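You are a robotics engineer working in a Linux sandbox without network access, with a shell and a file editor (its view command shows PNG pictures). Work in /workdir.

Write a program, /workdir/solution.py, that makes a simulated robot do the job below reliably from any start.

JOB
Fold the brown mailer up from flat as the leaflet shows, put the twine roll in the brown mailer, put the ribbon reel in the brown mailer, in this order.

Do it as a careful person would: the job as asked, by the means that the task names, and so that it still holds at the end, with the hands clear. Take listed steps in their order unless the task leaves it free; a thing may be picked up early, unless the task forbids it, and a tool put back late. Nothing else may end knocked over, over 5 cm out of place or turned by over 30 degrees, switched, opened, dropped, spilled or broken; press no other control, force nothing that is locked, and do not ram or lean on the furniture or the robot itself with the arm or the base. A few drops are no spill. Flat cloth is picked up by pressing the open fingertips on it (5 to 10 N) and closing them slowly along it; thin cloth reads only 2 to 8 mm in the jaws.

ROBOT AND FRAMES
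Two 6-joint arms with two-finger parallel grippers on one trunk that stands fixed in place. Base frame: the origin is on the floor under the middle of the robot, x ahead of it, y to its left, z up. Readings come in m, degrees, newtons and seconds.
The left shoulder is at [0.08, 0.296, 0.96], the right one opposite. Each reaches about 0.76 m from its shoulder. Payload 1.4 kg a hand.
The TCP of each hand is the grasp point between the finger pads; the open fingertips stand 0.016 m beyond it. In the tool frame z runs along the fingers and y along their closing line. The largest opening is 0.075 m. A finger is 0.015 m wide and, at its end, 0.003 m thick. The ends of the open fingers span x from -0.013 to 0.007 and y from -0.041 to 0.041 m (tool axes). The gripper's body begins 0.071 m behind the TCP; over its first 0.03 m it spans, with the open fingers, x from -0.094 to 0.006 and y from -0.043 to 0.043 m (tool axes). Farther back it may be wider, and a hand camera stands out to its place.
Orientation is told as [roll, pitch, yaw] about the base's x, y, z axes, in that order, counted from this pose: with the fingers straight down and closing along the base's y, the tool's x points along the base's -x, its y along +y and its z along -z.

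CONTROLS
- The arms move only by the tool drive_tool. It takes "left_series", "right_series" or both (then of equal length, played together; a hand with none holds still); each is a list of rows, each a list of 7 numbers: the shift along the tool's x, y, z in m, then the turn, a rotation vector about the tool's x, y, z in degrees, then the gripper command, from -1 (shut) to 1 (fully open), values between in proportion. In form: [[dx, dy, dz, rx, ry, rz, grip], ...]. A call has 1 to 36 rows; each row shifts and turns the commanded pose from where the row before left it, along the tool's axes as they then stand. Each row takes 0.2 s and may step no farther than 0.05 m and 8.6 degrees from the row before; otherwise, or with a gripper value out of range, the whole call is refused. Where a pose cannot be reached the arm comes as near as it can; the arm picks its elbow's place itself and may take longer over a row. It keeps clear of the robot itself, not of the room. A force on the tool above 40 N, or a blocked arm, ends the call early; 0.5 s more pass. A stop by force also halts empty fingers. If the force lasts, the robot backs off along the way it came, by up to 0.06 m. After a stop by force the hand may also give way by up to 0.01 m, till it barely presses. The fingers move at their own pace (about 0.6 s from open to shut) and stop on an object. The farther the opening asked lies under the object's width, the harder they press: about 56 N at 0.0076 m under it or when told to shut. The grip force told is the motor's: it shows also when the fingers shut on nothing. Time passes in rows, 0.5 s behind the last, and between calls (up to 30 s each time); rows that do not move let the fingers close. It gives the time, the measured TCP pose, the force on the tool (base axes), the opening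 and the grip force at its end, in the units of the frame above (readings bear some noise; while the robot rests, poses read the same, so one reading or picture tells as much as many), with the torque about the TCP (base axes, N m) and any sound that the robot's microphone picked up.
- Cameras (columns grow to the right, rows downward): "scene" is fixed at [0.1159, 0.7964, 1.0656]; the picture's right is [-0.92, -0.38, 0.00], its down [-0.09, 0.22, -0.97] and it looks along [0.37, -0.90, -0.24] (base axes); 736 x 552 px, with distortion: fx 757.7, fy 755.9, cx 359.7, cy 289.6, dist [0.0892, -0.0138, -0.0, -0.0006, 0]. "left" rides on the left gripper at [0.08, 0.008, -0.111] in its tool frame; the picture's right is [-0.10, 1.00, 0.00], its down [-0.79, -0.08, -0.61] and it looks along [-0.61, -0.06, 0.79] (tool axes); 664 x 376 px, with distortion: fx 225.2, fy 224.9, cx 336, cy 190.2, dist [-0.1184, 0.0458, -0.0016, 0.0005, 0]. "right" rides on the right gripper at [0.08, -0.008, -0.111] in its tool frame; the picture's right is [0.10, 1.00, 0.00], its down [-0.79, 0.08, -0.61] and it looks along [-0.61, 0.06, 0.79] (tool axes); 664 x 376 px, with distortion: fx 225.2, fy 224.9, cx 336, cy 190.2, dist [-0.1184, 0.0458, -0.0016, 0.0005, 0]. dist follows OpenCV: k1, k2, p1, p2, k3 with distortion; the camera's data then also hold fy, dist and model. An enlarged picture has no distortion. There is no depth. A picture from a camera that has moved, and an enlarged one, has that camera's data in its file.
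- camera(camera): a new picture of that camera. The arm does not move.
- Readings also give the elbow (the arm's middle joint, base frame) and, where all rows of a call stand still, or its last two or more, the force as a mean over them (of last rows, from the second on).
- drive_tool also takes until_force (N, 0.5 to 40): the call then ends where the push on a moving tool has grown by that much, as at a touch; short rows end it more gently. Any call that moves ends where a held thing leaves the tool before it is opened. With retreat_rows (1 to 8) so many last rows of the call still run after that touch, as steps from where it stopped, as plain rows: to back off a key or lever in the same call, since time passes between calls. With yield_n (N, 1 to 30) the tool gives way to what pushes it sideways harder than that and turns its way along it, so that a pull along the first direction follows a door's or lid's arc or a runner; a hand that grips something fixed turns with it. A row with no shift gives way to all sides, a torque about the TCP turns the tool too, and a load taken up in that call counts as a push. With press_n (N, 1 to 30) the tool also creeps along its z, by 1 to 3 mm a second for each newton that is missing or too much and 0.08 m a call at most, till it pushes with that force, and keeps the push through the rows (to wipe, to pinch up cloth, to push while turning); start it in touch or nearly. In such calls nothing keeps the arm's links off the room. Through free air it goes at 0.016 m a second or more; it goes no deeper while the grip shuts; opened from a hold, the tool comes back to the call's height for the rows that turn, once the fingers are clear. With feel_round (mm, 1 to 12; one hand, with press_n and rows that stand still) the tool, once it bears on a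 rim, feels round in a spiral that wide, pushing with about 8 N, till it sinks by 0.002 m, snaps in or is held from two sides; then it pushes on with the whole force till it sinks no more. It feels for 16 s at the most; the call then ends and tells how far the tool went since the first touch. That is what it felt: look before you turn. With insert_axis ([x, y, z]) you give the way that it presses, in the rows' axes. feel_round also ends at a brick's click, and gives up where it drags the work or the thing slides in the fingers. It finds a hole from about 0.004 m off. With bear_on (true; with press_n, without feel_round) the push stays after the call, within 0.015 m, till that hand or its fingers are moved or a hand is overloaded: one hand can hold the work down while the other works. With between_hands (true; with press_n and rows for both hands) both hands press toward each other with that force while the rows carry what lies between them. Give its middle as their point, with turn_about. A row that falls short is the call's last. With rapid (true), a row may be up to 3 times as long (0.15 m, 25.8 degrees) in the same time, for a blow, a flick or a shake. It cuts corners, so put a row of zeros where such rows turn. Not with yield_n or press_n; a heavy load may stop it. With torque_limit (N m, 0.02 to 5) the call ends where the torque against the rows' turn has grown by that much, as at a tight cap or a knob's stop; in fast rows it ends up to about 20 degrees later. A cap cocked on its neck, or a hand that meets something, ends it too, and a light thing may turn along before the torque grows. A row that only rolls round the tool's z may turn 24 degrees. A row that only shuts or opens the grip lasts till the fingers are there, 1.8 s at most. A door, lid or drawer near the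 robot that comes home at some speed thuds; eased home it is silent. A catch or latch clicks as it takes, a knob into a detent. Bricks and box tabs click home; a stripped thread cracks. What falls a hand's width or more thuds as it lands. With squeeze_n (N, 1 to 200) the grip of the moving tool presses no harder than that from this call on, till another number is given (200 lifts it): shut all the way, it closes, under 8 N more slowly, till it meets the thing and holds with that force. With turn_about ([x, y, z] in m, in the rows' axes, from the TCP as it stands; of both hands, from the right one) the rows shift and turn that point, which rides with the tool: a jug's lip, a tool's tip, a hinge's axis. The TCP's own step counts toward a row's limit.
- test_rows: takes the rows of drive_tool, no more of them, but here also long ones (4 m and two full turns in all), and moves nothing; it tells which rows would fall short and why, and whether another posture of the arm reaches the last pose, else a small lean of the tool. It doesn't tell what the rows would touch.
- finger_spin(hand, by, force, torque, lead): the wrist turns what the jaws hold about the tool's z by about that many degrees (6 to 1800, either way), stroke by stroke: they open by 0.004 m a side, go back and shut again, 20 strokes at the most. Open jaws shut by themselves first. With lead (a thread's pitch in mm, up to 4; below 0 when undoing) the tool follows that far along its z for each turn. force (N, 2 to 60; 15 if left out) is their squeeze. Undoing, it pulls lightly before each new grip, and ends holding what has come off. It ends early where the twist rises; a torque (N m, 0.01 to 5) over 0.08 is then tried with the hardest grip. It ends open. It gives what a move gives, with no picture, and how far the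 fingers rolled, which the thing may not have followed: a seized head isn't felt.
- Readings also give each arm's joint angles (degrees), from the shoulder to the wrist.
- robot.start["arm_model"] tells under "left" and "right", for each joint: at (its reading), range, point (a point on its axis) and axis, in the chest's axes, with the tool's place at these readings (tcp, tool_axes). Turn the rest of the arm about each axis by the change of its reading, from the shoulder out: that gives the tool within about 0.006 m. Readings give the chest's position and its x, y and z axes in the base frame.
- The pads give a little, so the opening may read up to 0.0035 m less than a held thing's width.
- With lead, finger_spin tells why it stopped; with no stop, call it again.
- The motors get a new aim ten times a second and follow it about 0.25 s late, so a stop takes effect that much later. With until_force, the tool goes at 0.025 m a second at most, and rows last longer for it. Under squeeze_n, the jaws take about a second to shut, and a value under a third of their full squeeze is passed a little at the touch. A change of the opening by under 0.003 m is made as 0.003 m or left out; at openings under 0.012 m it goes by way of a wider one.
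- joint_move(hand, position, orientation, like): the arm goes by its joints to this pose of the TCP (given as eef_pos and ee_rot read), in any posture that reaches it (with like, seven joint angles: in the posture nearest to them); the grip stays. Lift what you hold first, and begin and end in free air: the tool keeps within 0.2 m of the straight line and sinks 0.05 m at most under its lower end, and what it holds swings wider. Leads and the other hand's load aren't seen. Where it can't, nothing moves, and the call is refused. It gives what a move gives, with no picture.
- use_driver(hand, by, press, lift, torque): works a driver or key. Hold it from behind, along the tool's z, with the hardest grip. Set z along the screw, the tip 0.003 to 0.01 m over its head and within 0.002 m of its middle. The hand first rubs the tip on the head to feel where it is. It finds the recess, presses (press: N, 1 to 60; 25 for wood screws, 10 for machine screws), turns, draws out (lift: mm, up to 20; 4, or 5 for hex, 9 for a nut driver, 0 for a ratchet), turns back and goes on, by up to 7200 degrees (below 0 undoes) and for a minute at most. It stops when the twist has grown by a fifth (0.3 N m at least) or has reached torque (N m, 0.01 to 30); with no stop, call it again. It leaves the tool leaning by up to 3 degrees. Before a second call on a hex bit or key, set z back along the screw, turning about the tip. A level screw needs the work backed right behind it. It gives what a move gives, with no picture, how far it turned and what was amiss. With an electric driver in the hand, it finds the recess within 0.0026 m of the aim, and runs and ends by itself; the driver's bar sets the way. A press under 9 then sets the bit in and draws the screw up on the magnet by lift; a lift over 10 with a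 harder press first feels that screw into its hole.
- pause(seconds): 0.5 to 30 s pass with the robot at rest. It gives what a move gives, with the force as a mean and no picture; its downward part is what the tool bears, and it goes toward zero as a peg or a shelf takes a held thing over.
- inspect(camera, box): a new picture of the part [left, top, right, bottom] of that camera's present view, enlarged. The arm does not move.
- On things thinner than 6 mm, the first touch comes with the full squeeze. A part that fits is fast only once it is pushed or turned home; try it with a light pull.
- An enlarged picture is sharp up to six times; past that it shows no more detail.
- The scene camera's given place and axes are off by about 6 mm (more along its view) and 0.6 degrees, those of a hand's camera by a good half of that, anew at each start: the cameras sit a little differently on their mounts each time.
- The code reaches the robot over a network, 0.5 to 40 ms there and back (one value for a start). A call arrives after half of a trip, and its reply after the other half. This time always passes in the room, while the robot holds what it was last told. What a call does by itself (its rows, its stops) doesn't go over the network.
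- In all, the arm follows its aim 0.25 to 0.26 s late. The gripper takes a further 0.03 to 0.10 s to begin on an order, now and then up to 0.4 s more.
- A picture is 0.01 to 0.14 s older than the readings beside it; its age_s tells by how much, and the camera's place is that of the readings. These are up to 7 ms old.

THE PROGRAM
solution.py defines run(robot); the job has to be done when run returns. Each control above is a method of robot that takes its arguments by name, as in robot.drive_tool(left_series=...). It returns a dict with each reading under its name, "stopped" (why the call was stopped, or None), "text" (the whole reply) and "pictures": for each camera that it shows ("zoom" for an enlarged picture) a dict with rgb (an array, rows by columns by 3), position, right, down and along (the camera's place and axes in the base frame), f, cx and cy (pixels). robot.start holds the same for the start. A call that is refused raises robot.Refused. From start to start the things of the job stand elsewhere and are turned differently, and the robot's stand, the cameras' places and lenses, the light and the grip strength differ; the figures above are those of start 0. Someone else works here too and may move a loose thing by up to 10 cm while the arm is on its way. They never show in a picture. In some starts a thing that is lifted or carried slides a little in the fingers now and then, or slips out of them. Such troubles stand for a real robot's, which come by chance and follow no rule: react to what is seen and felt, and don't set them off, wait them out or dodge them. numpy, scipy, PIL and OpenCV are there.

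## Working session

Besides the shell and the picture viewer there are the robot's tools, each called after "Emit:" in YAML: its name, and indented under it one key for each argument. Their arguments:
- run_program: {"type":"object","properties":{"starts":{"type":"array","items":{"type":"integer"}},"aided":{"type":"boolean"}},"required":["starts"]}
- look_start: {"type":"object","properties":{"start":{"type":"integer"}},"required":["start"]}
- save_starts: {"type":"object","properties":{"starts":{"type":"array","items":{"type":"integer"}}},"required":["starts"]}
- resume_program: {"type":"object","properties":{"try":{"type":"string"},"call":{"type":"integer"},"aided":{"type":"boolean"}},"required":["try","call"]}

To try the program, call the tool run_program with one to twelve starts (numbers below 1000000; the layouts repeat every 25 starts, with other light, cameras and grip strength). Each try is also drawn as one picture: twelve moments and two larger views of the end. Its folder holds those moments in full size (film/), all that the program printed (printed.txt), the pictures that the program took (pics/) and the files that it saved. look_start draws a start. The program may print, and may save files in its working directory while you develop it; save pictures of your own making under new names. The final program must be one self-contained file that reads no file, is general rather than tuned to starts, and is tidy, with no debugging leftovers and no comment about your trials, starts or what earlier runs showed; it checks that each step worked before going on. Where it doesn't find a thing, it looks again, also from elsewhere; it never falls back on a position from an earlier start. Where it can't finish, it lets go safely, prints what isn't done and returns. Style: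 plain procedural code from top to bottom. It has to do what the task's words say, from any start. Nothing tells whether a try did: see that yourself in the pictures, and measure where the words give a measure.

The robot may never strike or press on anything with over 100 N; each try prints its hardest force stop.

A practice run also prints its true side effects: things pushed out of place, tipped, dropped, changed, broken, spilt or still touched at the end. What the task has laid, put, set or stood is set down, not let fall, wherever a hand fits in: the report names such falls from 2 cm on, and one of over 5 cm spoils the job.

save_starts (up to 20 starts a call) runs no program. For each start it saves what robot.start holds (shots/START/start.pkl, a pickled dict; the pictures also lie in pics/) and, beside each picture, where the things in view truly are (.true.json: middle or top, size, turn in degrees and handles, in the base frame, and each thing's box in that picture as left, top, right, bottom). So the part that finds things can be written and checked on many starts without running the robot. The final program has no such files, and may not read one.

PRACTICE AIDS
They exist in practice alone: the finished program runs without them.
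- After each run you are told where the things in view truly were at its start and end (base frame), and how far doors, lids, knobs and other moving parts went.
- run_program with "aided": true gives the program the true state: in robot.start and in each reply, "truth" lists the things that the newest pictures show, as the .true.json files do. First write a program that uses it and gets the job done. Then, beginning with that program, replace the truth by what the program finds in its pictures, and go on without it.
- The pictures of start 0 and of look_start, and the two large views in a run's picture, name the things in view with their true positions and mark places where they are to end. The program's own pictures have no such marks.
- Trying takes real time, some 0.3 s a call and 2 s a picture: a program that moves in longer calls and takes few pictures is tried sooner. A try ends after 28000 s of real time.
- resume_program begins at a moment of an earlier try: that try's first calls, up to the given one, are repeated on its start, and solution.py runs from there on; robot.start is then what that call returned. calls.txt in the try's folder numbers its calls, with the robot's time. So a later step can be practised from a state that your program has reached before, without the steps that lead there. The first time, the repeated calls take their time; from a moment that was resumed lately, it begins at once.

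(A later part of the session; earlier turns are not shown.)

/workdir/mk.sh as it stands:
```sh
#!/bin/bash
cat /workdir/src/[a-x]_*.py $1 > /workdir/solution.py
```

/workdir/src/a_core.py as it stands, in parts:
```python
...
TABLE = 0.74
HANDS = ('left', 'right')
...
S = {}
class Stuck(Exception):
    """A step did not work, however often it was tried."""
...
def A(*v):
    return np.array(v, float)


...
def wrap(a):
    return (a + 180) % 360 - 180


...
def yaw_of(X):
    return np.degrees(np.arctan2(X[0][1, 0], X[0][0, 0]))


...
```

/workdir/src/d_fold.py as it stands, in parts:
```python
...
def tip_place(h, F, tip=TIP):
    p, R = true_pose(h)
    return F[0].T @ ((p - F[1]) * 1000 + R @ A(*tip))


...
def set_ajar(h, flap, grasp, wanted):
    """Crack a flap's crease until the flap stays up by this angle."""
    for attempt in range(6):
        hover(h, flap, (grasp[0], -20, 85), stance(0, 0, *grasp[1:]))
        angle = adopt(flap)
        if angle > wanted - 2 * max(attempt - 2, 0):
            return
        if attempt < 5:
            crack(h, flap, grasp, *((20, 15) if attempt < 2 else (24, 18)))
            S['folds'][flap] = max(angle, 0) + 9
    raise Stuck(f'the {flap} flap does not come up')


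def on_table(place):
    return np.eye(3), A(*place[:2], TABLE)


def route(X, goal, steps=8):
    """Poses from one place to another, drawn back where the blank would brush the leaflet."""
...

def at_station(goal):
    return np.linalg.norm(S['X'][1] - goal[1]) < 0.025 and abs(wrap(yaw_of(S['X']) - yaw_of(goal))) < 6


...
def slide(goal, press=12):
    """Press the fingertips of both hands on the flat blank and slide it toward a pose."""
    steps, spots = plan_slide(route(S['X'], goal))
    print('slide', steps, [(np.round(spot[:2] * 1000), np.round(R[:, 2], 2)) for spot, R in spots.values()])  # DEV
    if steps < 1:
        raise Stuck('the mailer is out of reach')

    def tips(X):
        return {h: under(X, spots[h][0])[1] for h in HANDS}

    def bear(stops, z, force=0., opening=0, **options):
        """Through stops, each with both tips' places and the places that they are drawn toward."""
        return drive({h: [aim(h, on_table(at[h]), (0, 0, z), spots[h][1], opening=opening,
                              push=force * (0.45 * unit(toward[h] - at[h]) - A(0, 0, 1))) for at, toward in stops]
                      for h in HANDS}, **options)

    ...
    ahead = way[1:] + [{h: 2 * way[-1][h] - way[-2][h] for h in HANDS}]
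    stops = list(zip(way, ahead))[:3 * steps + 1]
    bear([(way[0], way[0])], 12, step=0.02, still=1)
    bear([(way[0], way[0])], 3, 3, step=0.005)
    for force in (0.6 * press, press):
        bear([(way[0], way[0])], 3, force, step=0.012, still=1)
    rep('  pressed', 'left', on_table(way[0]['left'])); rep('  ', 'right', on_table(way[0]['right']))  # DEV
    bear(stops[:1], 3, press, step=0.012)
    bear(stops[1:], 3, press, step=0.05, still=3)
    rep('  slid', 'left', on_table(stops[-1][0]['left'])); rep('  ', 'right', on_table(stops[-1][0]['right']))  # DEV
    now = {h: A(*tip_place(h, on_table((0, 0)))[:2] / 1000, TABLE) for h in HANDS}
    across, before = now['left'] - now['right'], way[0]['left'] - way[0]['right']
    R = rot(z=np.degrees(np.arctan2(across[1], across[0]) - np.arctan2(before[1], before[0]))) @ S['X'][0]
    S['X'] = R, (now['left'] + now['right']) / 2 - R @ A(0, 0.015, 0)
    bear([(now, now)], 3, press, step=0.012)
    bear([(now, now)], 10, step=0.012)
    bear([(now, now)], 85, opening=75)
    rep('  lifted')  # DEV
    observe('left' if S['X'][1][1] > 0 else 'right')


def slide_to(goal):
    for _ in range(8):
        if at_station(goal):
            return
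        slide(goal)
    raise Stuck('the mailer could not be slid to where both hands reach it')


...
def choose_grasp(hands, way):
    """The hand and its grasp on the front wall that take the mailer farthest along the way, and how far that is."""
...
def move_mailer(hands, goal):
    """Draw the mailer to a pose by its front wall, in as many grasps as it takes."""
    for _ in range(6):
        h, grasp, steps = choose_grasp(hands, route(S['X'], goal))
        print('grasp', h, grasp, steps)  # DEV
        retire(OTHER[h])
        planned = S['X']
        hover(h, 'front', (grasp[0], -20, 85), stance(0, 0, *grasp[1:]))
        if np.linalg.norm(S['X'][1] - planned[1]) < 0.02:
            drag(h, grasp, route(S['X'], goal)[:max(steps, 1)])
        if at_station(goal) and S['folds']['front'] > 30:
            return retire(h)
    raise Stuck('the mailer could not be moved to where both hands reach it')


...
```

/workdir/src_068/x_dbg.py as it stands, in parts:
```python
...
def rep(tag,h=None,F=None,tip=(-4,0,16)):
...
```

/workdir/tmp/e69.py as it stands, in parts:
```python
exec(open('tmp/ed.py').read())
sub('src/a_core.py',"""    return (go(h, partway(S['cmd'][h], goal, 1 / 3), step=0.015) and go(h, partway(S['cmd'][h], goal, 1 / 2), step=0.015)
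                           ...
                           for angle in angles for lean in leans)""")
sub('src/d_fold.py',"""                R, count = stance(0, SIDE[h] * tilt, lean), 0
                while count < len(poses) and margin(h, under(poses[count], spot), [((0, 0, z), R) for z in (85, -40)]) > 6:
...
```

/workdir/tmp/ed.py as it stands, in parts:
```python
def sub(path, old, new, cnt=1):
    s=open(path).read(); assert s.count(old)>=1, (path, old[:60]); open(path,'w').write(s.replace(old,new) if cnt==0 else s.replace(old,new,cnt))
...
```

```bash
cd /workdir; cat > /tmp/e2.py <<'EOF'
exec(open('tmp/ed.py').read())
sub('src/d_fold.py', """    bear(stops[1:], 3, press, step=0.05, still=3)
    rep('  slid', 'left', on_table(stops[-1][0]['left'])); rep('  ', 'right', on_table(stops[-1][0]['right']))  # DEV
    now = {h: A(*tip_place(h, on_table((0, 0)))[:2] / 1000, TABLE) for h in HANDS}
""", """    moving, (end, beyond), lead = bear(stops[1:], 3, press, step=0.05, still=3), stops[-1], dict.fromkeys(HANDS, 0)
    for attempt in range(4):
        rep('  slid', 'left', on_table(end['left'])); rep('  ', 'right', on_table(end['right']))  # DEV
        now = {h: A(*tip_place(h, on_table((0, 0)))[:2] / 1000, TABLE) for h in HANDS}
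        if not (moving and attempt < 3 and 0.004 < max(np.linalg.norm(end[h] - now[h]) for h in HANDS) < 0.035):
            break
        lead = {h: lead[h] + np.clip(end[h] - now[h], -0.012, 0.012) for h in HANDS}
        moving = bear([[{h: stop[h] + lead[h] for h in HANDS} for stop in (end, beyond)]], 3, press, still=3)
""")
sub('src/d_fold.py', """def slide_to(goal):
    for _ in range(8):
        if at_station(goal):
            return
        slide(goal)
    raise Stuck('the mailer could not be slid to where both hands reach it')
""", """def slide_to(goal):
    for _ in range(8):
        if not at_station(goal):
            slide(goal)
    if not at_station(goal, 2):
        raise Stuck('the mailer could not be slid to where both hands reach it')
""")
sub('src/d_fold.py', """def at_station(goal):
    return np.linalg.norm(S['X'][1] - goal[1]) < 0.025 and abs(wrap(yaw_of(S['X']) - yaw_of(goal))) < 6
""", """def at_station(goal, slack=1):
    return max(np.linalg.norm(S['X'][1] - goal[1]) / 0.025, abs(wrap(yaw_of(S['X']) - yaw_of(goal))) / 6) < slack
""")
sub('src/d_fold.py', """    for _ in range(6):
        h, grasp, steps = choose_grasp(hands, route(S['X'], goal))""", """    for attempt in range(6):
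        h, grasp, steps = choose_grasp(hands, route(S['X'], goal))""")
sub('src/d_fold.py', """        if at_station(goal) and S['folds']['front'] > 30:""", """        if at_station(goal, 1 if attempt < 4 else 2) and S['folds']['front'] > 30:""")
sub('src/d_fold.py', '''    """Press the fingertips of both hands on the flat blank and slide it toward a pose."""''', '''    """Press the fingertips of both hands on the flat blank and slide it toward a pose.
    What friction keeps them short of its end is ordered on top."""''')
EOF
python3 /tmp/e2.py; cat > tmp/x71.py <<'EOF'

def raise_front(h): raise Stuck('test ends')
EOF
./mk.sh; python3 tmp/fake.py "[0,15]" | tail -5; ./mk.sh tmp/x71.py
```

```text
#0 [0.504, 0.139] 169.0 [ 0.3   0.74 -0.3   0.48] t 1726 calls 1032 cpu 10 
#15 [0.435, -0.091] -114.0 [ 0.29  0.71 -0.45  0.3 ] t 1712 calls 1032 cpu 11 
```

Emit:
run_program:
  starts: [215,106,132,147,121,127]
  aided: true

```text
start 215: the program ran to its end; ended at 220 s after 171 calls; force stops 0; side effects: none; picture: runs/071_start215/film.png
truly, at the start (base frame, m): brown mailer middle [0.435, -0.091, 0.741], turned -114.0 degrees; twine roll middle [0.579, 0.197, 0.759], turned -14.0 degrees; brown mailer inside top [0.438, -0.093, 0.743], turned -114.0 degrees; ribbon reel middle [0.467, -0.339, 0.75], turned 168.0 degrees; wooden tray middle [0.465, 0.495, 0.754], turned -90.0 degrees; brown mailer right inner wall middle [0.363, -0.249, 0.741], turned to -0.0 degrees (shut 90.0, open 0.0); brown mailer right wall top middle [0.375, -0.223, 0.741], turned to -0.0 degrees (shut 90.0, open 0.0); brown mailer right outer wall middle [0.387, -0.196, 0.741], turned to -0.0 degrees (shut 90.0, open 0.0); brown mailer right back ear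 middle [0.46, -0.22, 0.741], turned to 0.0 degrees (shut 90.0, open 0.0)
truly, at the end (base frame, m): brown mailer middle [0.405, -0.022, 0.742], turned -175.0 degrees; twine roll middle [0.579, 0.197, 0.759], turned -14.0 degrees; brown mailer inside top [0.406, -0.026, 0.743], turned -175.0 degrees; ribbon reel middle [0.606, -0.333, 0.75], turned 168.0 degrees; brown mailer tuck flap middle [0.426, -0.248, 0.742], turned to -0.0 degrees (shut 90.0, open 0.0); brown mailer right lid wing middle [0.324, -0.185, 0.742], turned to 0.4 degrees (shut 90.0, open 0.0); brown mailer lid middle [0.419, -0.176, 0.742], turned to 0.1 degrees (shut 90.0, open 0.0); wooden tray middle [0.465, 0.495, 0.754], turned -90.0 degrees; brown mailer right back ear middle [0.306, -0.108, 0.742], turned to 0.6 degrees (shut 90.0, open 0.0); brown mailer back wall middle [0.413, -0.1, 0.742], turned to -0.1 degrees (shut 90.0, open 0.0); brown mailer left lid wing middle [0.515, -0.167, 0.742], turned to 1.0 degrees (shut 90.0, open 0.0); brown mailer front wall middle [0.398, 0.056, 0.741], turned to 0.0 degrees (shut 90.0, open 0.0); brown mailer right front ear middle [0.292, 0.045, 0.742], turned to 0.5 degrees (shut 90.0, open 0.0); brown mailer right outer wall middle [0.291, -0.032, 0.742], turned to 0.1 degrees (shut 90.0, open 0.0); brown mailer right wall top middle [0.261, -0.035, 0.742], turned to -0.0 degrees (shut 90.0, open 0.0); brown mailer left back ear middle [0.519, -0.088, 0.742], turned to 1.4 degrees (shut 90.0, open 0.0)
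truly, parts that move: brown mailer right inner wall turns from 90 (shut) to 0 (open) degrees: -0 at the start, -0 to -0 on the way, -0 at the end; brown mailer right wall top turns from 90 (shut) to 0 (open) degrees: -0 at the start, -0 to -0 on the way, -0 at the end; brown mailer right outer wall turns from 90 (shut) to 0 (open) degrees: -0 at the start, -0 to 0.1 on the way, 0.1 at the end; brown mailer right back ear turns from 90 (shut) to 0 (open) degrees: 0 at the start, 0 to 0.6 on the way, 0.6 at the end; brown mailer left front ear turns from 90 (shut) to 0 (open) degrees: -0 at the start, -0 to 0.3 on the way, 0.3 at the end; brown mailer left inner wall turns from 90 (shut) to 0 (open) degrees: -0 at the start, -0 to -0 on the way, -0 at the end; brown mailer left wall top turns from 90 (shut) to 0 (open) degrees: -0 at the start, -0 to -0 on the way, -0 at the end; brown mailer left outer wall turns from 90 (shut) to 0 (open) degrees: -0 at the start, -0 to 0.3 on the way, 0.2 at the end
Stopped, because test ends. Not done: fold the mailer, put the twine roll in the mailer, put the ribbon reel in the mailer.

start 106: the program ran to its end; ended at 213 s after 162 calls; force stops 0; side effects: none; picture: runs/071_start106/film.png
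truly, at the start (base frame, m): brown mailer middle [0.438, -0.144, 0.741], turned -55.0 degrees; twine roll middle [0.459, 0.229, 0.759], turned 170.0 degrees; brown mailer inside top [0.442, -0.142, 0.743], turned -55.0 degrees; ribbon reel middle [0.491, -0.386, 0.75], turned 157.0 degrees; wooden tray middle [0.515, 0.445, 0.754], turned -90.0 degrees; brown mailer right front ear middle [0.438, -0.276, 0.741], turned to -0.0 degrees (shut 90.0, open 0.0); brown mailer front wall middle [0.375, -0.189, 0.741], turned to 0.0 degrees (shut 90.0, open 0.0); brown mailer right wall top middle [0.522, -0.262, 0.741], turned to -0.0 degrees (shut 90.0, open 0.0); brown mailer right inner wall middle [0.539, -0.286, 0.741], turned to -0.0 degrees (shut 90.0, open 0.0); brown mailer right outer wall middle [0.505, -0.238, 0.741], turned to -0.0 degrees (shut 90.0, open 0.0)
truly, at the end (base frame, m): brown mailer middle [0.457, -0.084, 0.742], turned -4.0 degrees; twine roll middle [0.634, 0.233, 0.759], turned 170.0 degrees; brown mailer inside top [0.457, -0.08, 0.743], turned -4.0 degrees; ribbon reel middle [0.491, -0.386, 0.75], turned 157.0 degrees; brown mailer left front ear middle [0.345, -0.154, 0.742], turned to 0.1 degrees (shut 90.0, open 0.0); brown mailer front wall middle [0.452, -0.162, 0.742], turned to 0.0 degrees (shut 90.0, open 0.0); wooden tray middle [0.515, 0.445, 0.754], turned -90.0 degrees; brown mailer tuck flap middle [0.472, 0.142, 0.742], turned to 0.0 degrees (shut 90.0, open 0.0); brown mailer left outer wall middle [0.342, -0.077, 0.742], turned to 0.1 degrees (shut 90.0, open 0.0); brown mailer left wall top middle [0.312, -0.075, 0.742], turned to -0.0 degrees (shut 90.0, open 0.0); brown mailer left inner wall middle [0.283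, -0.073, 0.742], turned to -0.0 degrees (shut 90.0, open 0.0); brown mailer left lid wing middle [0.371, 0.077, 0.742], turned to 0.4 degrees (shut 90.0, open 0.0); brown mailer right front ear middle [0.559, -0.168, 0.742], turned to 0.2 degrees (shut 90.0, open 0.0); brown mailer lid middle [0.467, 0.07, 0.742], turned to 0.1 degrees (shut 90.0, open 0.0); brown mailer left back ear middle [0.355, -0.001, 0.742], turned to 0.1 degrees (shut 90.0, open 0.0); brown mailer right outer wall middle [0.572, -0.092, 0.742], turned to 0.1 degrees (shut 90.0, open 0.0)
truly, parts that move: brown mailer right front ear turns from 90 (shut) to 0 (open) degrees: -0 at the start, -0 to 0.2 on the way, 0.2 at the end; brown mailer front wall turns from 90 (shut) to 0 (open) degrees: 0 at the start, 0 to 0.2 on the way, 0 at the end; brown mailer right wall top turns from 90 (shut) to 0 (open) degrees: -0 at the start, -0 to -0 on the way, -0 at the end; brown mailer right inner wall turns from 90 (shut) to 0 (open) degrees: -0 at the start, -0 to -0 on the way, -0 at the end; brown mailer right outer wall turns from 90 (shut) to 0 (open) degrees: -0 at the start, -0 to 0.1 on the way, 0.1 at the end; brown mailer left inner wall turns from 90 (shut) to 0 (open) degrees: -0 at the start, -0 to -0 on the way, -0 at the end; brown mailer left lid wing turns from 90 (shut) to 0 (open) degrees: 0 at the start, 0 to 0.5 on the way, 0.4 at the end; brown mailer left wall top turns from 90 (shut) to 0 (open) degrees: -0 at the start, -0 to -0 on the way, -0 at the end
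Stopped, because test ends. Not done: fold the mailer, put the twine roll in the mailer, put the ribbon reel in the mailer.

start 132: the program ran to its end; ended at 248 s after 187 calls; force stops 0; side effects: none; picture: runs/071_start132/film.png
truly, at the start (base frame, m): brown mailer middle [0.471, -0.063, 0.741], turned -99.0 degrees; twine roll middle [0.587, 0.18, 0.759], turned -6.0 degrees; brown mailer inside top [0.475, -0.064, 0.743], turned -99.0 degrees; ribbon reel middle [0.513, -0.317, 0.75], turned -73.0 degrees; wooden tray middle [0.565, 0.495, 0.754], turned -90.0 degrees; brown mailer right inner wall middle [0.444, -0.235, 0.741], turned to -0.0 degrees (shut 90.0, open 0.0); brown mailer right wall top middle [0.449, -0.207, 0.741], turned to -0.0 degrees (shut 90.0, open 0.0)
truly, at the end (base frame, m): brown mailer middle [0.469, -0.022, 0.742], turned -175.0 degrees; twine roll middle [0.649, 0.184, 0.759], turned -6.0 degrees; brown mailer inside top [0.469, -0.026, 0.743], turned -175.0 degrees; ribbon reel middle [0.642, -0.309, 0.75], turned -73.0 degrees; brown mailer right lid wing middle [0.385, -0.184, 0.742], turned to 0.2 degrees (shut 90.0, open 0.0); brown mailer tuck flap middle [0.487, -0.248, 0.742], turned to 0.0 degrees (shut 90.0, open 0.0); brown mailer lid middle [0.481, -0.176, 0.742], turned to 0.0 degrees (shut 90.0, open 0.0); brown mailer right back ear middle [0.368, -0.107, 0.742], turned to 0.1 degrees (shut 90.0, open 0.0); brown mailer back wall middle [0.475, -0.1, 0.742], turned to -0.0 degrees (shut 90.0, open 0.0); wooden tray middle [0.565, 0.495, 0.754], turned -90.0 degrees; brown mailer right front ear middle [0.356, 0.046, 0.742], turned to 1.0 degrees (shut 90.0, open 0.0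); brown mailer left lid wing middle [0.577, -0.169, 0.742], turned to 0.2 degrees (shut 90.0, open 0.0); brown mailer right inner wall middle [0.295, -0.036, 0.742], turned to -0.0 degrees (shut 90.0, open 0.0); brown mailer right wall top middle [0.324, -0.033, 0.742], turned to -0.0 degrees (shut 90.0, open 0.0); brown mailer front wall middle [0.462, 0.056, 0.742], turned to 0.0 degrees (shut 90.0, open 0.0); brown mailer right outer wall middle [0.354, -0.031, 0.742], turned to 0.0 degrees (shut 90.0, open 0.0)
truly, parts that move: brown mailer right inner wall turns from 90 (shut) to 0 (open) degrees: -0 at the start, -0 to -0 on the way, -0 at the end; brown mailer right wall top turns from 90 (shut) to 0 (open) degrees: -0 at the start, -0 to -0 on the way, -0 at the end; brown mailer left inner wall turns from 90 (shut) to 0 (open) degrees: -0 at the start, -0 to -0 on the way, -0 at the end; brown mailer left front ear turns from 90 (shut) to 0 (open) degrees: -0 at the start, -0 to 0.4 on the way, 0.4 at the end; brown mailer left wall top turns from 90 (shut) to 0 (open) degrees: -0 at the start, -0 to -0 on the way, -0 at the end; brown mailer left outer wall turns from 90 (shut) to 0 (open) degrees: -0 at the start, -0 to -0 on the way, 0 at the end; brown mailer left back ear turns from 90 (shut) to 0 (open) degrees: 0 at the start, 0 to 0.2 on the way, 0.2 at the end; brown mailer front wall turns from 90 (shut) to 0 (open) degrees: 0 at the start, 0 to 0.1 on the way, 0 at the end
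Stopped, because test ends. Not done: fold the mailer, put the twine roll in the mailer, put the ribbon reel in the mailer.

start 147: the program ran to its end; ended at 264 s after 206 calls; force stops 0; side effects: none; picture: runs/071_start147/film.png
truly, at the start (base frame, m): brown mailer middle [0.383, -0.053, 0.741], turned -93.0 degrees; twine roll middle [0.455, 0.226, 0.759], turned -44.0 degrees; brown mailer inside top [0.387, -0.053, 0.743], turned -93.0 degrees; ribbon reel middle [0.495, -0.304, 0.75], turned -11.0 degrees; brown mailer left front ear middle [0.312, 0.058, 0.741], turned to -0.0 degrees (shut 90.0, open 0.0); brown mailer front wall middle [0.305, -0.049, 0.741], turned to 0.0 degrees (shut 90.0, open 0.0); brown mailer left outer wall middle [0.389, 0.062, 0.741], turned to -0.0 degrees (shut 90.0, open 0.0); brown mailer left wall top middle [0.391, 0.092, 0.741], turned to -0.0 degrees (shut 90.0, open 0.0); brown mailer left inner wall middle [0.392, 0.121, 0.741], turned to -0.0 degrees (shut 90.0, open 0.0); brown mailer left back ear middle [0.465, 0.05, 0.741], turned to 0.0 degrees (shut 90.0, open 0.0); brown mailer right front ear middle [0.3, -0.156, 0.741], turned to -0.0 degrees (shut 90.0, open 0.0); brown mailer back wall middle [0.461, -0.057, 0.741], turned to -0.0 degrees (shut 90.0, open 0.0); brown mailer right outer wall middle [0.376, -0.168, 0.741], turned to -0.0 degrees (shut 90.0, open 0.0); brown mailer right wall top middle [0.375, -0.198, 0.741], turned to -0.0 degrees (shut 90.0, open 0.0); brown mailer left lid wing middle [0.543, 0.034, 0.741], turned to 0.0 degrees (shut 90.0, open 0.0); brown mailer right back ear middle [0.453, -0.164, 0.741], turned to 0.0 degrees (shut 90.0, open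 0.0)
truly, at the end (base frame, m): brown mailer middle [0.408, -0.014, 0.742], turned -176.0 degrees; twine roll middle [0.604, 0.231, 0.759], turned -44.0 degrees; brown mailer inside top [0.409, -0.018, 0.743], turned -176.0 degrees; ribbon reel middle [0.614, -0.3, 0.75], turned -11.0 degrees; brown mailer tuck flap middle [0.426, -0.241, 0.742], turned to -0.0 degrees (shut 90.0, open 0.0); brown mailer right lid wing middle [0.325, -0.176, 0.742], turned to 0.2 degrees (shut 90.0, open 0.0); brown mailer lid middle [0.42, -0.168, 0.742], turned to 0.1 degrees (shut 90.0, open 0.0); wooden tray middle [0.465, 0.495, 0.754], turned -90.0 degrees; brown mailer right back ear middle [0.307, -0.099, 0.742], turned to 0.5 degrees (shut 90.0, open 0.0); brown mailer left lid wing middle [0.516, -0.162, 0.742], turned to 0.5 degrees (shut 90.0, open 0.0); brown mailer back wall middle [0.414, -0.092, 0.742], turned to -0.1 degrees (shut 90.0, open 0.0); brown mailer front wall middle [0.402, 0.063, 0.741], turned to 0.0 degrees (shut 90.0, open 0.0); brown mailer right front ear middle [0.296, 0.054, 0.742], turned to 0.6 degrees (shut 90.0, open 0.0); brown mailer right outer wall middle [0.294, -0.023, 0.742], turned to 0.0 degrees (shut 90.0, open 0.0); brown mailer right wall top middle [0.264, -0.026, 0.742], turned to -0.0 degrees (shut 90.0, open 0.0); brown mailer left back ear middle [0.521, -0.082, 0.742], turned to 1.0 degrees (shut 90.0, open 0.0)
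truly, parts that move: brown mailer left front ear turns from 90 (shut) to 0 (open) degrees: -0 at the start, -0 to 0.3 on the way, 0.3 at the end; brown mailer front wall turns from 90 (shut) to 0 (open) degrees: 0 at the start, 0 to 0.1 on the way, 0 at the end; brown mailer left outer wall turns from 90 (shut) to 0 (open) degrees: -0 at the start, -0 to 0.1 on the way, 0.1 at the end; brown mailer left wall top turns from 90 (shut) to 0 (open) degrees: -0 at the start, -0 to -0 on the way, -0 at the end; brown mailer left inner wall turns from 90 (shut) to 0 (open) degrees: -0 at the start, -0 to -0 on the way, -0 at the end; brown mailer left back ear turns from 90 (shut) to 0 (open) degrees: 0 at the start, 0 to 1.1 on the way, 1 at the end; brown mailer right front ear turns from 90 (shut) to 0 (open) degrees: -0 at the start, -0 to 0.6 on the way, 0.6 at the end; brown mailer back wall turns from 90 (shut) to 0 (open) degrees: -0 at the start, -0.3 to -0 on the way, -0.1 at the end
Stopped, because test ends. Not done: fold the mailer, put the twine roll in the mailer, put the ribbon reel in the mailer.

start 121: the program ran to its end; ended at 268 s after 202 calls; force stops 0; side effects: none; picture: runs/071_start121/film.png
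truly, at the start (base frame, m): brown mailer middle [0.521, -0.139, 0.741], turned 114.0 degrees; twine roll middle [0.442, 0.263, 0.759], turned -50.0 degrees; brown mailer inside top [0.517, -0.141, 0.743], turned 114.0 degrees; ribbon reel middle [0.344, -0.349, 0.75], turned 116.0 degrees; brown mailer tuck flap middle [0.313, -0.231, 0.741], turned to -0.0 degrees (shut 90.0, open 0.0); brown mailer lid middle [0.379, -0.202, 0.741], turned to -0.0 degrees (shut 90.0, open 0.0); brown mailer left lid wing middle [0.417, -0.29, 0.741], turned to 0.0 degrees (shut 90.0, open 0.0); brown mailer right lid wing middle [0.34, -0.114, 0.741], turned to 0.0 degrees (shut 90.0, open 0.0); brown mailer back wall middle [0.449, -0.171, 0.741], turned to -0.0 degrees (shut 90.0, open 0.0); brown mailer left back ear middle [0.494, -0.268, 0.741], turned to 0.0 degrees (shut 90.0, open 0.0); brown mailer right back ear middle [0.408, -0.072, 0.741], turned to 0.0 degrees (shut 90.0, open 0.0); brown mailer right inner wall middle [0.451, 0.02, 0.741], turned to -0.0 degrees (shut 90.0, open 0.0); brown mailer right wall top middle [0.463, -0.007, 0.741], turned to -0.0 degrees (shut 90.0, open 0.0); brown mailer left outer wall middle [0.567, -0.245, 0.741], turned to -0.0 degrees (shut 90.0, open 0.0); brown mailer right outer wall middle [0.475, -0.034, 0.741], turned to -0.0 degrees (shut 90.0, open 0.0); brown mailer left wall top middle [0.579, -0.272, 0.741], turned to -0.0 degrees (shut 90.0, open 0.0)
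truly, at the end (base frame, m): brown mailer middle [0.416, -0.015, 0.742], turned 176.0 degrees; twine roll middle [0.442, 0.263, 0.759], turned -50.0 degrees; brown mailer inside top [0.416, -0.019, 0.743], turned 176.0 degrees; ribbon reel middle [0.665, -0.351, 0.75], turned 117.0 degrees; brown mailer tuck flap middle [0.4, -0.242, 0.742], turned to -0.0 degrees (shut 90.0, open 0.0); brown mailer right lid wing middle [0.309, -0.163, 0.742], turned to 0.4 degrees (shut 90.0, open 0.0); brown mailer lid middle [0.405, -0.169, 0.742], turned to 0.0 degrees (shut 90.0, open 0.0); wooden tray middle [0.465, 0.495, 0.754], turned -90.0 degrees; brown mailer left lid wing middle [0.501, -0.177, 0.742], turned to 0.3 degrees (shut 90.0, open 0.0); brown mailer right back ear middle [0.304, -0.084, 0.742], turned to 0.5 degrees (shut 90.0, open 0.0); brown mailer back wall middle [0.411, -0.093, 0.742], turned to -0.0 degrees (shut 90.0, open 0.0); brown mailer right front ear middle [0.315, 0.069, 0.742], turned to 0.1 degrees (shut 90.0, open 0.0); brown mailer front wall middle [0.422, 0.062, 0.742], turned to 0.0 degrees (shut 90.0, open 0.0); brown mailer left back ear middle [0.518, -0.099, 0.742], turned to 0.3 degrees (shut 90.0, open 0.0); brown mailer right outer wall middle [0.301, -0.007, 0.742], turned to 0.0 degrees (shut 90.0, open 0.0); brown mailer right wall top middle [0.272, -0.005, 0.742], turned to 0.1 degrees (shut 90.0, open 0.0)
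truly, parts that move: brown mailer tuck flap turns from 90 (shut) to 0 (open) degrees: -0 at the start, -0 to -0 on the way, -0 at the end; brown mailer lid turns from 90 (shut) to 0 (open) degrees: -0 at the start, -0 to 0.4 on the way, 0 at the end; brown mailer left lid wing turns from 90 (shut) to 0 (open) degrees: 0 at the start, 0 to 0.3 on the way, 0.3 at the end; brown mailer right lid wing turns from 90 (shut) to 0 (open) degrees: 0 at the start, 0 to 0.4 on the way, 0.4 at the end; brown mailer back wall turns from 90 (shut) to 0 (open) degrees: -0 at the start, -0.1 to 0.1 on the way, -0 at the end; brown mailer left back ear turns from 90 (shut) to 0 (open) degrees: 0 at the start, 0 to 0.3 on the way, 0.3 at the end; brown mailer right back ear turns from 90 (shut) to 0 (open) degrees: 0 at the start, 0 to 0.5 on the way, 0.5 at the end; brown mailer right inner wall turns from 90 (shut) to 0 (open) degrees: -0 at the start, -0 to 0.1 on the way, 0.1 at the end
Stopped, because test ends. Not done: fold the mailer, put the twine roll in the mailer, put the ribbon reel in the mailer.

start 127: the program ran to its end; ended at 184 s after 145 calls; force stops 0; side effects: none; picture: runs/071_start127/film.png
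truly, at the start (base frame, m): brown mailer middle [0.472, -0.096, 0.741], turned -18.0 degrees; twine roll middle [0.355, 0.208, 0.759], turned -156.0 degrees; brown mailer inside top [0.473, -0.092, 0.743], turned -18.0 degrees; ribbon reel middle [0.337, -0.369, 0.75], turned -27.0 degrees; brown mailer left inner wall middle [0.307, -0.042, 0.741], turned to -0.0 degrees (shut 90.0, open 0.0); brown mailer left wall top middle [0.334, -0.051, 0.741], turned to -0.0 degrees (shut 90.0, open 0.0); brown mailer left back ear middle [0.394, 0.01, 0.741], turned to 0.0 degrees (shut 90.0, open 0.0); brown mailer left outer wall middle [0.363, -0.06, 0.741], turned to -0.0 degrees (shut 90.0, open 0.0); brown mailer left lid wing middle [0.429, 0.081, 0.741], turned to 0.0 degrees (shut 90.0, open 0.0); brown mailer left front ear middle [0.346, -0.136, 0.741], turned to -0.0 degrees (shut 90.0, open 0.0); brown mailer front wall middle [0.448, -0.17, 0.741], turned to 0.0 degrees (shut 90.0, open 0.0); brown mailer back wall middle [0.496, -0.022, 0.741], turned to -0.0 degrees (shut 90.0, open 0.0); brown mailer lid middle [0.52, 0.051, 0.741], turned to -0.0 degrees (shut 90.0, open 0.0); brown mailer right front ear middle [0.55, -0.202, 0.741], turned to -0.0 degrees (shut 90.0, open 0.0); brown mailer tuck flap middle [0.543, 0.12, 0.741], turned to -0.0 degrees (shut 90.0, open 0.0); brown mailer right outer wall middle [0.581, -0.132, 0.741], turned to -0.0 degrees (shut 90.0, open 0.0)
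truly, at the end (base frame, m): brown mailer middle [0.39, -0.081, 0.742], turned -4.0 degrees; twine roll middle [0.601, 0.215, 0.759], turned -155.0 degrees; brown mailer inside top [0.391, -0.077, 0.743], turned -4.0 degrees; ribbon reel middle [0.337, -0.369, 0.75], turned -27.0 degrees; wooden tray middle [0.415, 0.445, 0.754], turned -90.0 degrees; brown mailer front wall middle [0.385, -0.159, 0.742], turned to 0.0 degrees (shut 90.0, open 0.0); brown mailer left front ear middle [0.278, -0.15, 0.742], turned to 0.0 degrees (shut 90.0, open 0.0); brown mailer tuck flap middle [0.407, 0.145, 0.742], turned to -0.0 degrees (shut 90.0, open 0.0); brown mailer right front ear middle [0.492, -0.166, 0.742], turned to 0.1 degrees (shut 90.0, open 0.0); brown mailer left lid wing middle [0.306, 0.08, 0.742], turned to 0.2 degrees (shut 90.0, open 0.0); brown mailer left outer wall middle [0.276, -0.073, 0.742], turned to 0.1 degrees (shut 90.0, open 0.0); brown mailer left wall top middle [0.246, -0.071, 0.742], turned to -0.0 degrees (shut 90.0, open 0.0); brown mailer lid middle [0.402, 0.073, 0.742], turned to 0.1 degrees (shut 90.0, open 0.0); brown mailer left inner wall middle [0.217, -0.069, 0.742], turned to -0.0 degrees (shut 90.0, open 0.0); brown mailer right outer wall middle [0.505, -0.09, 0.742], turned to 0.0 degrees (shut 90.0, open 0.0); brown mailer right wall top middle [0.535, -0.092, 0.742], turned to -0.0 degrees (shut 90.0, open 0.0)
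truly, parts that move: brown mailer left inner wall turns from 90 (shut) to 0 (open) degrees: -0 at the start, -0 to -0 on the way, -0 at the end; brown mailer left wall top turns from 90 (shut) to 0 (open) degrees: -0 at the start, -0 to -0 on the way, -0 at the end; brown mailer left back ear turns from 90 (shut) to 0 (open) degrees: 0 at the start, 0 to 0.2 on the way, 0.2 at the end; brown mailer left outer wall turns from 90 (shut) to 0 (open) degrees: -0 at the start, -0 to 0.1 on the way, 0.1 at the end; brown mailer left lid wing turns from 90 (shut) to 0 (open) degrees: 0 at the start, 0 to 0.2 on the way, 0.2 at the end; brown mailer left front ear turns from 90 (shut) to 0 (open) degrees: -0 at the start, -0 to -0 on the way, 0 at the end; brown mailer front wall turns from 90 (shut) to 0 (open) degrees: 0 at the start, 0 to 0 on the way, 0 at the end; brown mailer back wall turns from 90 (shut) to 0 (open) degrees: -0 at the start, -0.1 to -0 on the way, -0.1 at the end
Stopped, because test ends. Not done: fold the mailer, put the twine roll in the mailer, put the ribbon reel in the mailer.
```

```bash
cd /workdir; for d in runs/071_*; do echo "$d $(grep -c '^slide' $d/log.txt)"; grep -E -A1 '^  slid|lifted|CUT' $d/log.txt | grep -o -E '[lr]:\[[^]]*\]|lifted|CUT.*|SEE[0-9]* [a-z]* \[[^]]*\] [-0-9]*' | tr '\n' ' '; echo; done
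```

```text
runs/071_start106 2
CUT stopped in row 5 (left hand): the arm was blocked (hand on something o [] l:[-10,9,1] r:[13,11,1] l:[-7,7,1] r:[12,10,2] l:[-7,7,1] r:[12,7,2] l:[-6,6,1] r:[11,7,3] lifted SEE2 right [443, -83] -11 l:[4,0,-1] r:[-3,-4,1] l:[1,-2,-1] r:[1,-4,1] l:[1,-2,-1] r:[1,-3,1] lifted SEE4 right [439, -93] -5 
runs/071_start121 3
CUT stopped in row 5 (left hand): the arm was blocked (hand on something o [] l:[3,-1,10] CUT stopped in row 14 (left hand): the arm was blocked (hand on something  [] CUT stopped in row 22 (left hand): the arm was blocked (hand on something  ["n: row 21 (row 21: the arm would meet the robot's body; short by 0.005 m and 0.0 degrees)"] l:[57,-11,9] r:[-4,-24,4] lifted SEE2 right [469, -35] 151 l:[-3,6,0] r:[-8,8,0] l:[-3,6,0] r:[-7,7,0] l:[-3,5,0] r:[-7,6,0] l:[-3,5,0] r:[-6,4,0] lifted SEE4 right [427, -10] 169 l:[5,-1,0] r:[-2,-3,0] l:[2,-2,0] r:[-2,-4,0] l:[2,-2,0] r:[-2,-4,0] l:[2,-2,0] r:[-2,-4,0] lifted SEE6 right [420, -22] 175 
runs/071_start127 1
l:[-1,1,1] r:[-12,-1,0] l:[-1,1,2] r:[-11,-1,0] l:[-1,1,2] r:[-10,-1,0] l:[-1,1,1] r:[-9,-1,0] lifted SEE2 right [390, -90] -5 
runs/071_start132 2
l:[9,-3,1] r:[0,-3,1] l:[9,-3,2] r:[-1,-2,1] l:[8,-3,2] r:[-1,-1,1] l:[7,-3,2] r:[-1,-1,1] lifted SEE2 right [459, -33] -167 l:[-2,6,-1] r:[5,3,0] l:[-2,6,-1] r:[5,2,0] l:[-1,6,-1] r:[4,2,0] l:[-1,5,-1] r:[4,2,0] lifted SEE4 right [457, -20] -175 
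runs/071_start147 3
l:[-16,7,1] r:[0,2,1] l:[-12,5,0] r:[-1,2,1] l:[3,-3,0] r:[-3,3,1] lifted SEE2 right [399, -44] -154 l:[-3,8,-1] r:[7,5,1] l:[-3,7,-1] r:[6,5,2] l:[-3,7,-1] r:[5,4,2] l:[-1,4,-1] r:[3,5,2] lifted SEE4 right [407, -20] -174 l:[-8,2,-1] r:[3,3,1] l:[-7,2,-1] r:[2,3,1] l:[-1,0,-1] r:[0,2,1] lifted SEE6 right [410, -21] -177 
runs/071_start215 2
l:[1,12,0] r:[14,5,3] l:[1,11,0] r:[12,6,3] l:[2,7,0] r:[6,6,3] l:[3,3,0] r:[0,5,3] lifted SEE2 right [401, -26] -166 l:[-8,5,0] r:[9,-1,3] l:[-2,5,0] r:[3,2,3] l:[-2,5,0] r:[3,2,3] l:[-1,5,-1] r:[3,2,3] lifted SEE4 right [404, -19] -174 
```

```bash
cd /workdir; ./mk.sh; rm -rf src_072; cp -r src src_072; cat tmp/rs.py
```

```text
import re,sys,glob
for d in sorted(sum([glob.glob(f'runs/{r}_start*') for r in sys.argv[1].split(',')],[])):
    st={}; M='0'; out=[]; side='r'; n=0
    for l in open(d+'/log.txt'):
        if 'MARK right' in l: side='l'
        if 'SEE' in l or l.startswith(('found','sight','misfit','CUT')): continue
        for k,v in re.findall(r'(?<![\w\[])(F|B|lid|tuck|[lr](?:fe|be|w|o|t|i))(-?\d+\.?\d*)',l): st[k]=float(v)
        m=re.search(r'M\[(-?\d+),(-?\d+),(-?\d+)\] y(-?\d+) t(\d+)',l)
        if m: M=f'{m.group(1)}t{m.group(5)}'
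        g=lambda k:f"{st.get(side+k,0):.0f}"
        if l.startswith('  (-62'): out=[f"{d[5:]} {side} B{st['B']:.0f} be{g('be')} fe{g('fe')} o{g('o')}t{g('t')}i{g('i')} M{M}"]
        if l.startswith(('  (-22, 37)','  (-2, 39)','  (-2, 38)','  (-2, 37)')):
            w=re.search(r'w(\d+) \[\s*(-?\d+)\.\s+(-?\d+)',l)
            out.append(f"w{w.group(1)} [{w.group(2)},{w.group(3)}] o{g('o')} M{M}")
        if l.startswith('closed') and out: print(' | '.join(out),l[:8]); out=[]
```

Emit:
run_program:
  starts: [320,300,301,304,306,308,309,312,316,317,318,323]
  aided: true

```text
start 320: the program ran to its end; ended at 1167 s after 755 calls; force stops 0; side effects: none; picture: runs/072_start320/film.png
truly, at the start (base frame, m): brown mailer middle [0.365, -0.041, 0.741], turned -126.0 degrees; twine roll middle [0.376, 0.21, 0.759], turned -147.0 degrees; brown mailer inside top [0.368, -0.043, 0.743], turned -126.0 degrees; ribbon reel middle [0.37, -0.292, 0.75], turned -20.0 degrees; brown mailer front wall middle [0.302, 0.004, 0.741], turned to 0.0 degrees (shut 90.0, open 0.0); brown mailer right back ear middle [0.365, -0.173, 0.741], turned to 0.0 degrees (shut 90.0, open 0.0); brown mailer right inner wall middle [0.264, -0.182, 0.741], turned to 0.0 degrees (shut 90.0, open 0.0); brown mailer right wall top middle [0.281, -0.159, 0.741], turned to 0.0 degrees (shut 90.0, open 0.0); brown mailer right outer wall middle [0.298, -0.135, 0.741], turned to -0.0 degrees (shut 90.0, open 0.0); brown mailer left front ear middle [0.365, 0.091, 0.741], turned to -0.0 degrees (shut 90.0, open 0.0); brown mailer right lid wing middle [0.436, -0.209, 0.741], turned to 0.0 degrees (shut 90.0, open 0.0); brown mailer right front ear middle [0.24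, -0.084, 0.741], turned to -0.0 degrees (shut 90.0, open 0.0); brown mailer left outer wall middle [0.432, 0.053, 0.741], turned to -0.0 degrees (shut 90.0, open 0.0); brown mailer back wall middle [0.429, -0.086, 0.741], turned to -0.0 degrees (shut 90.0, open 0.0); brown mailer left wall top middle [0.449, 0.077, 0.741], turned to -0.0 degrees (shut 90.0, open 0.0); brown mailer lid middle [0.491, -0.131, 0.741], turned to -0.0 degrees (shut 90.0, open 0.0)
truly, at the end (base frame, m): brown mailer middle [0.458, -0.009, 0.742], turned -94.0 degrees; twine roll middle [0.468, 0.025, 0.762], turned -152.0 degrees; brown mailer inside top [0.462, -0.01, 0.743], turned -94.0 degrees; ribbon reel middle [0.45, -0.035, 0.753], turned -25.0 degrees; wooden tray middle [0.415, 0.495, 0.754], turned -90.0 degrees; brown mailer right lid wing middle [0.503, -0.109, 0.845], turned to 0.2 degrees (shut 90.0, open 0.0); brown mailer right wall top middle [0.452, -0.094, 0.794], turned to 93.1 degrees (shut 90.0, open 0.0); brown mailer right outer wall middle [0.451, -0.098, 0.768], turned to 89.5 degrees (shut 90.0, open 0.0); brown mailer left lid wing middle [0.517, 0.083, 0.845], turned to 0.3 degrees (shut 90.0, open 0.0); brown mailer right inner wall middle [0.452, -0.091, 0.768], turned to 86.1 degrees (shut 90.0, open 0.0); brown mailer left wall top middle [0.464, 0.076, 0.794], turned to 95.0 degrees (shut 90.0, open 0.0); brown mailer right back ear middle [0.481, -0.096, 0.767], turned to 89.4 degrees (shut 90.0, open 0.0); brown mailer left outer wall middle [0.464, 0.079, 0.768], turned to 89.5 degrees (shut 90.0, open 0.0); brown mailer left inner wall middle [0.464, 0.072, 0.768], turned to 84.2 degrees (shut 90.0, open 0.0); brown mailer tuck flap middle [0.506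, -0.013, 0.917], turned to 13.1 degrees (shut 90.0, open 0.0); brown mailer lid middle [0.51, -0.013, 0.844], turned to 0.1 degrees (shut 90.0, open 0.0)
truly, parts that move: brown mailer front wall turns from 90 (shut) to 0 (open) degrees: 0 at the start, 0 to 145.1 on the way, 89.5 at the end; brown mailer right back ear turns from 90 (shut) to 0 (open) degrees: 0 at the start, 0 to 146.4 on the way, 89.4 at the end; brown mailer right inner wall turns from 90 (shut) to 0 (open) degrees: 0 at the start, -0.1 to 110.1 on the way, 86.1 at the end; brown mailer right wall top turns from 90 (shut) to 0 (open) degrees: 0 at the start, -0.1 to 98.4 on the way, 93.1 at the end; brown mailer right outer wall turns from 90 (shut) to 0 (open) degrees: -0 at the start, -0.2 to 90.4 on the way, 89.5 at the end; brown mailer left front ear turns from 90 (shut) to 0 (open) degrees: -0 at the start, -24.8 to 151.3 on the way, 89.4 at the end; brown mailer right lid wing turns from 90 (shut) to 0 (open) degrees: 0 at the start, 0 to 0.4 on the way, 0.2 at the end; brown mailer right front ear turns from 90 (shut) to 0 (open) degrees: -0 at the start, -24.8 to 153.8 on the way, 89.4 at the end
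The mailer is folded, with the twine roll and the ribbon reel in it.

start 300: the program ran to its end; ended at 1111 s after 723 calls; force stops 0; side effects: none; picture: runs/072_start300/film.png
truly, at the start (base frame, m): brown mailer middle [0.504, 0.139, 0.741], turned 169.0 degrees; twine roll middle [0.394, 0.313, 0.759], turned -74.0 degrees; brown mailer inside top [0.503, 0.135, 0.743], turned 169.0 degrees; ribbon reel middle [0.471, -0.162, 0.75], turned -115.0 degrees; brown mailer right inner wall middle [0.333, 0.172, 0.741], turned to -0.0 degrees (shut 90.0, open 0.0); brown mailer right wall top middle [0.362, 0.166, 0.741], turned to -0.0 degrees (shut 90.0, open 0.0); brown mailer right front ear middle [0.413, 0.235, 0.741], turned to -0.0 degrees (shut 90.0, open 0.0); brown mailer right outer wall middle [0.391, 0.161, 0.741], turned to -0.0 degrees (shut 90.0, open 0.0); brown mailer right back ear middle [0.385, 0.084, 0.741], turned to 0.0 degrees (shut 90.0, open 0.0); brown mailer front wall middle [0.519, 0.216, 0.741], turned to 0.0 degrees (shut 90.0, open 0.0); brown mailer right lid wing middle [0.381, 0.005, 0.741], turned to 0.0 degrees (shut 90.0, open 0.0); brown mailer back wall middle [0.49, 0.063, 0.741], turned to -0.0 degrees (shut 90.0, open 0.0); brown mailer lid middle [0.475, -0.012, 0.741], turned to -0.0 degrees (shut 90.0, open 0.0); brown mailer left front ear middle [0.624, 0.195, 0.741], turned to -0.0 degrees (shut 90.0, open 0.0); brown mailer left outer wall middle [0.617, 0.118, 0.741], turned to -0.0 degrees (shut 90.0, open 0.0); brown mailer left back ear middle [0.595, 0.044, 0.741], turned to 0.0 degrees (shut 90.0, open 0.0)
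truly, at the end (base frame, m): brown mailer middle [0.451, 0.0, 0.741], turned -98.0 degrees; twine roll middle [0.464, 0.038, 0.762], turned -89.0 degrees; brown mailer inside top [0.455, -0.001, 0.743], turned -98.0 degrees; ribbon reel middle [0.436, -0.02, 0.753], turned -123.0 degrees; brown mailer right lid wing middle [0.49, -0.103, 0.845], turned to -0.6 degrees (shut 90.0, open 0.0); brown mailer right wall top middle [0.439, -0.085, 0.794], turned to 92.8 degrees (shut 90.0, open 0.0); brown mailer left lid wing middle [0.516, 0.088, 0.845], turned to -0.3 degrees (shut 90.0, open 0.0); brown mailer left wall top middle [0.462, 0.084, 0.794], turned to 94.9 degrees (shut 90.0, open 0.0); brown mailer right outer wall middle [0.439, -0.088, 0.768], turned to 89.5 degrees (shut 90.0, open 0.0); brown mailer right inner wall middle [0.44, -0.081, 0.768], turned to 86.4 degrees (shut 90.0, open 0.0); brown mailer left outer wall middle [0.463, 0.088, 0.768], turned to 89.5 degrees (shut 90.0, open 0.0); brown mailer left inner wall middle [0.462, 0.081, 0.768], turned to 84.3 degrees (shut 90.0, open 0.0); brown mailer tuck flap middle [0.498, -0.007, 0.916], turned to 16.7 degrees (shut 90.0, open 0.0); brown mailer front wall middle [0.399, 0.007, 0.768], turned to 89.3 degrees (shut 90.0, open 0.0); brown mailer lid middle [0.503, -0.007, 0.844], turned to -0.3 degrees (shut 90.0, open 0.0); wooden tray middle [0.515, 0.595, 0.754], turned -90.0 degrees
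truly, parts that move: brown mailer right inner wall turns from 90 (shut) to 0 (open) degrees: -0 at the start, -0.2 to 109.9 on the way, 86.4 at the end; brown mailer right wall top turns from 90 (shut) to 0 (open) degrees: -0 at the start, -0 to 95 on the way, 92.8 at the end; brown mailer right front ear turns from 90 (shut) to 0 (open) degrees: -0 at the start, -27.3 to 152.8 on the way, 89.4 at the end; brown mailer right outer wall turns from 90 (shut) to 0 (open) degrees: -0 at the start, -0.3 to 90.5 on the way, 89.5 at the end; brown mailer right back ear turns from 90 (shut) to 0 (open) degrees: 0 at the start, 0 to 144 on the way, 89.4 at the end; brown mailer front wall turns from 90 (shut) to 0 (open) degrees: 0 at the start, 0 to 146 on the way, 89.3 at the end; brown mailer right lid wing turns from 90 (shut) to 0 (open) degrees: 0 at the start, -0.6 to 0.6 on the way, -0.6 at the end; brown mailer back wall turns from 90 (shut) to 0 (open) degrees: -0 at the start, -0.1 to 128.2 on the way, 89.3 at the end
The mailer is folded, with the twine roll and the ribbon reel in it.

start 301: the program ran to its end; ended at 1121 s after 730 calls; force stops 0; side effects: none; picture: runs/072_start301/film.png
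truly, at the start (base frame, m): brown mailer middle [0.451, -0.002, 0.741], turned -104.0 degrees; twine roll middle [0.454, 0.301, 0.759], turned -32.0 degrees; brown mailer inside top [0.455, -0.003, 0.743], turned -104.0 degrees; ribbon reel middle [0.453, -0.247, 0.75], turned -46.0 degrees; wooden tray middle [0.465, 0.595, 0.754], turned -90.0 degrees; brown mailer right inner wall middle [0.408, -0.171, 0.741], turned to -0.0 degrees (shut 90.0, open 0.0); brown mailer right wall top middle [0.415, -0.143, 0.741], turned to -0.0 degrees (shut 90.0, open 0.0)
truly, at the end (base frame, m): brown mailer middle [0.453, 0.017, 0.741], turned -91.0 degrees; twine roll middle [0.465, 0.05, 0.762], turned -35.0 degrees; brown mailer inside top [0.457, 0.017, 0.743], turned -91.0 degrees; ribbon reel middle [0.449, -0.011, 0.753], turned -45.0 degrees; brown mailer left lid wing middle [0.507, 0.112, 0.845], turned to 0.3 degrees (shut 90.0, open 0.0); brown mailer left wall top middle [0.455, 0.102, 0.794], turned to 94.9 degrees (shut 90.0, open 0.0); brown mailer left outer wall middle [0.455, 0.106, 0.768], turned to 89.5 degrees (shut 90.0, open 0.0); brown mailer left inner wall middle [0.454, 0.099, 0.768], turned to 84.3 degrees (shut 90.0, open 0.0); brown mailer right lid wing middle [0.504, -0.08, 0.845], turned to 0.2 degrees (shut 90.0, open 0.0); brown mailer right wall top middle [0.451, -0.068, 0.794], turned to 93.2 degrees (shut 90.0, open 0.0); brown mailer right outer wall middle [0.451, -0.071, 0.768], turned to 89.5 degrees (shut 90.0, open 0.0); brown mailer right inner wall middle [0.451, -0.064, 0.768], turned to 86.0 degrees (shut 90.0, open 0.0); brown mailer tuck flap middle [0.502, 0.016, 0.917], turned to 12.3 degrees (shut 90.0, open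 0.0); wooden tray middle [0.465, 0.595, 0.754], turned -90.0 degrees; brown mailer front wall middle [0.401, 0.018, 0.768], turned to 89.4 degrees (shut 90.0, open 0.0); brown mailer lid middle [0.506, 0.016, 0.844], turned to -0.3 degrees (shut 90.0, open 0.0)
truly, parts that move: brown mailer right inner wall turns from 90 (shut) to 0 (open) degrees: -0 at the start, -0.1 to 109.7 on the way, 86 at the end; brown mailer right wall top turns from 90 (shut) to 0 (open) degrees: -0 at the start, -0 to 98.5 on the way, 93.2 at the end; brown mailer left front ear turns from 90 (shut) to 0 (open) degrees: -0 at the start, -27.9 to 152.2 on the way, 89.4 at the end; brown mailer left inner wall turns from 90 (shut) to 0 (open) degrees: -0 at the start, -0 to 110.9 on the way, 84.3 at the end; brown mailer left wall top turns from 90 (shut) to 0 (open) degrees: -0 at the start, -0 to 98.4 on the way, 94.9 at the end; brown mailer left outer wall turns from 90 (shut) to 0 (open) degrees: -0 at the start, -0.3 to 90.5 on the way, 89.5 at the end; brown mailer front wall turns from 90 (shut) to 0 (open) degrees: 0 at the start, 0 to 146.6 on the way, 89.4 at the end; brown mailer left back ear turns from 90 (shut) to 0 (open) degrees: 0 at the start, 0 to 144.3 on the way, 89.4 at the end
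The mailer is folded, with the twine roll and the ribbon reel in it.

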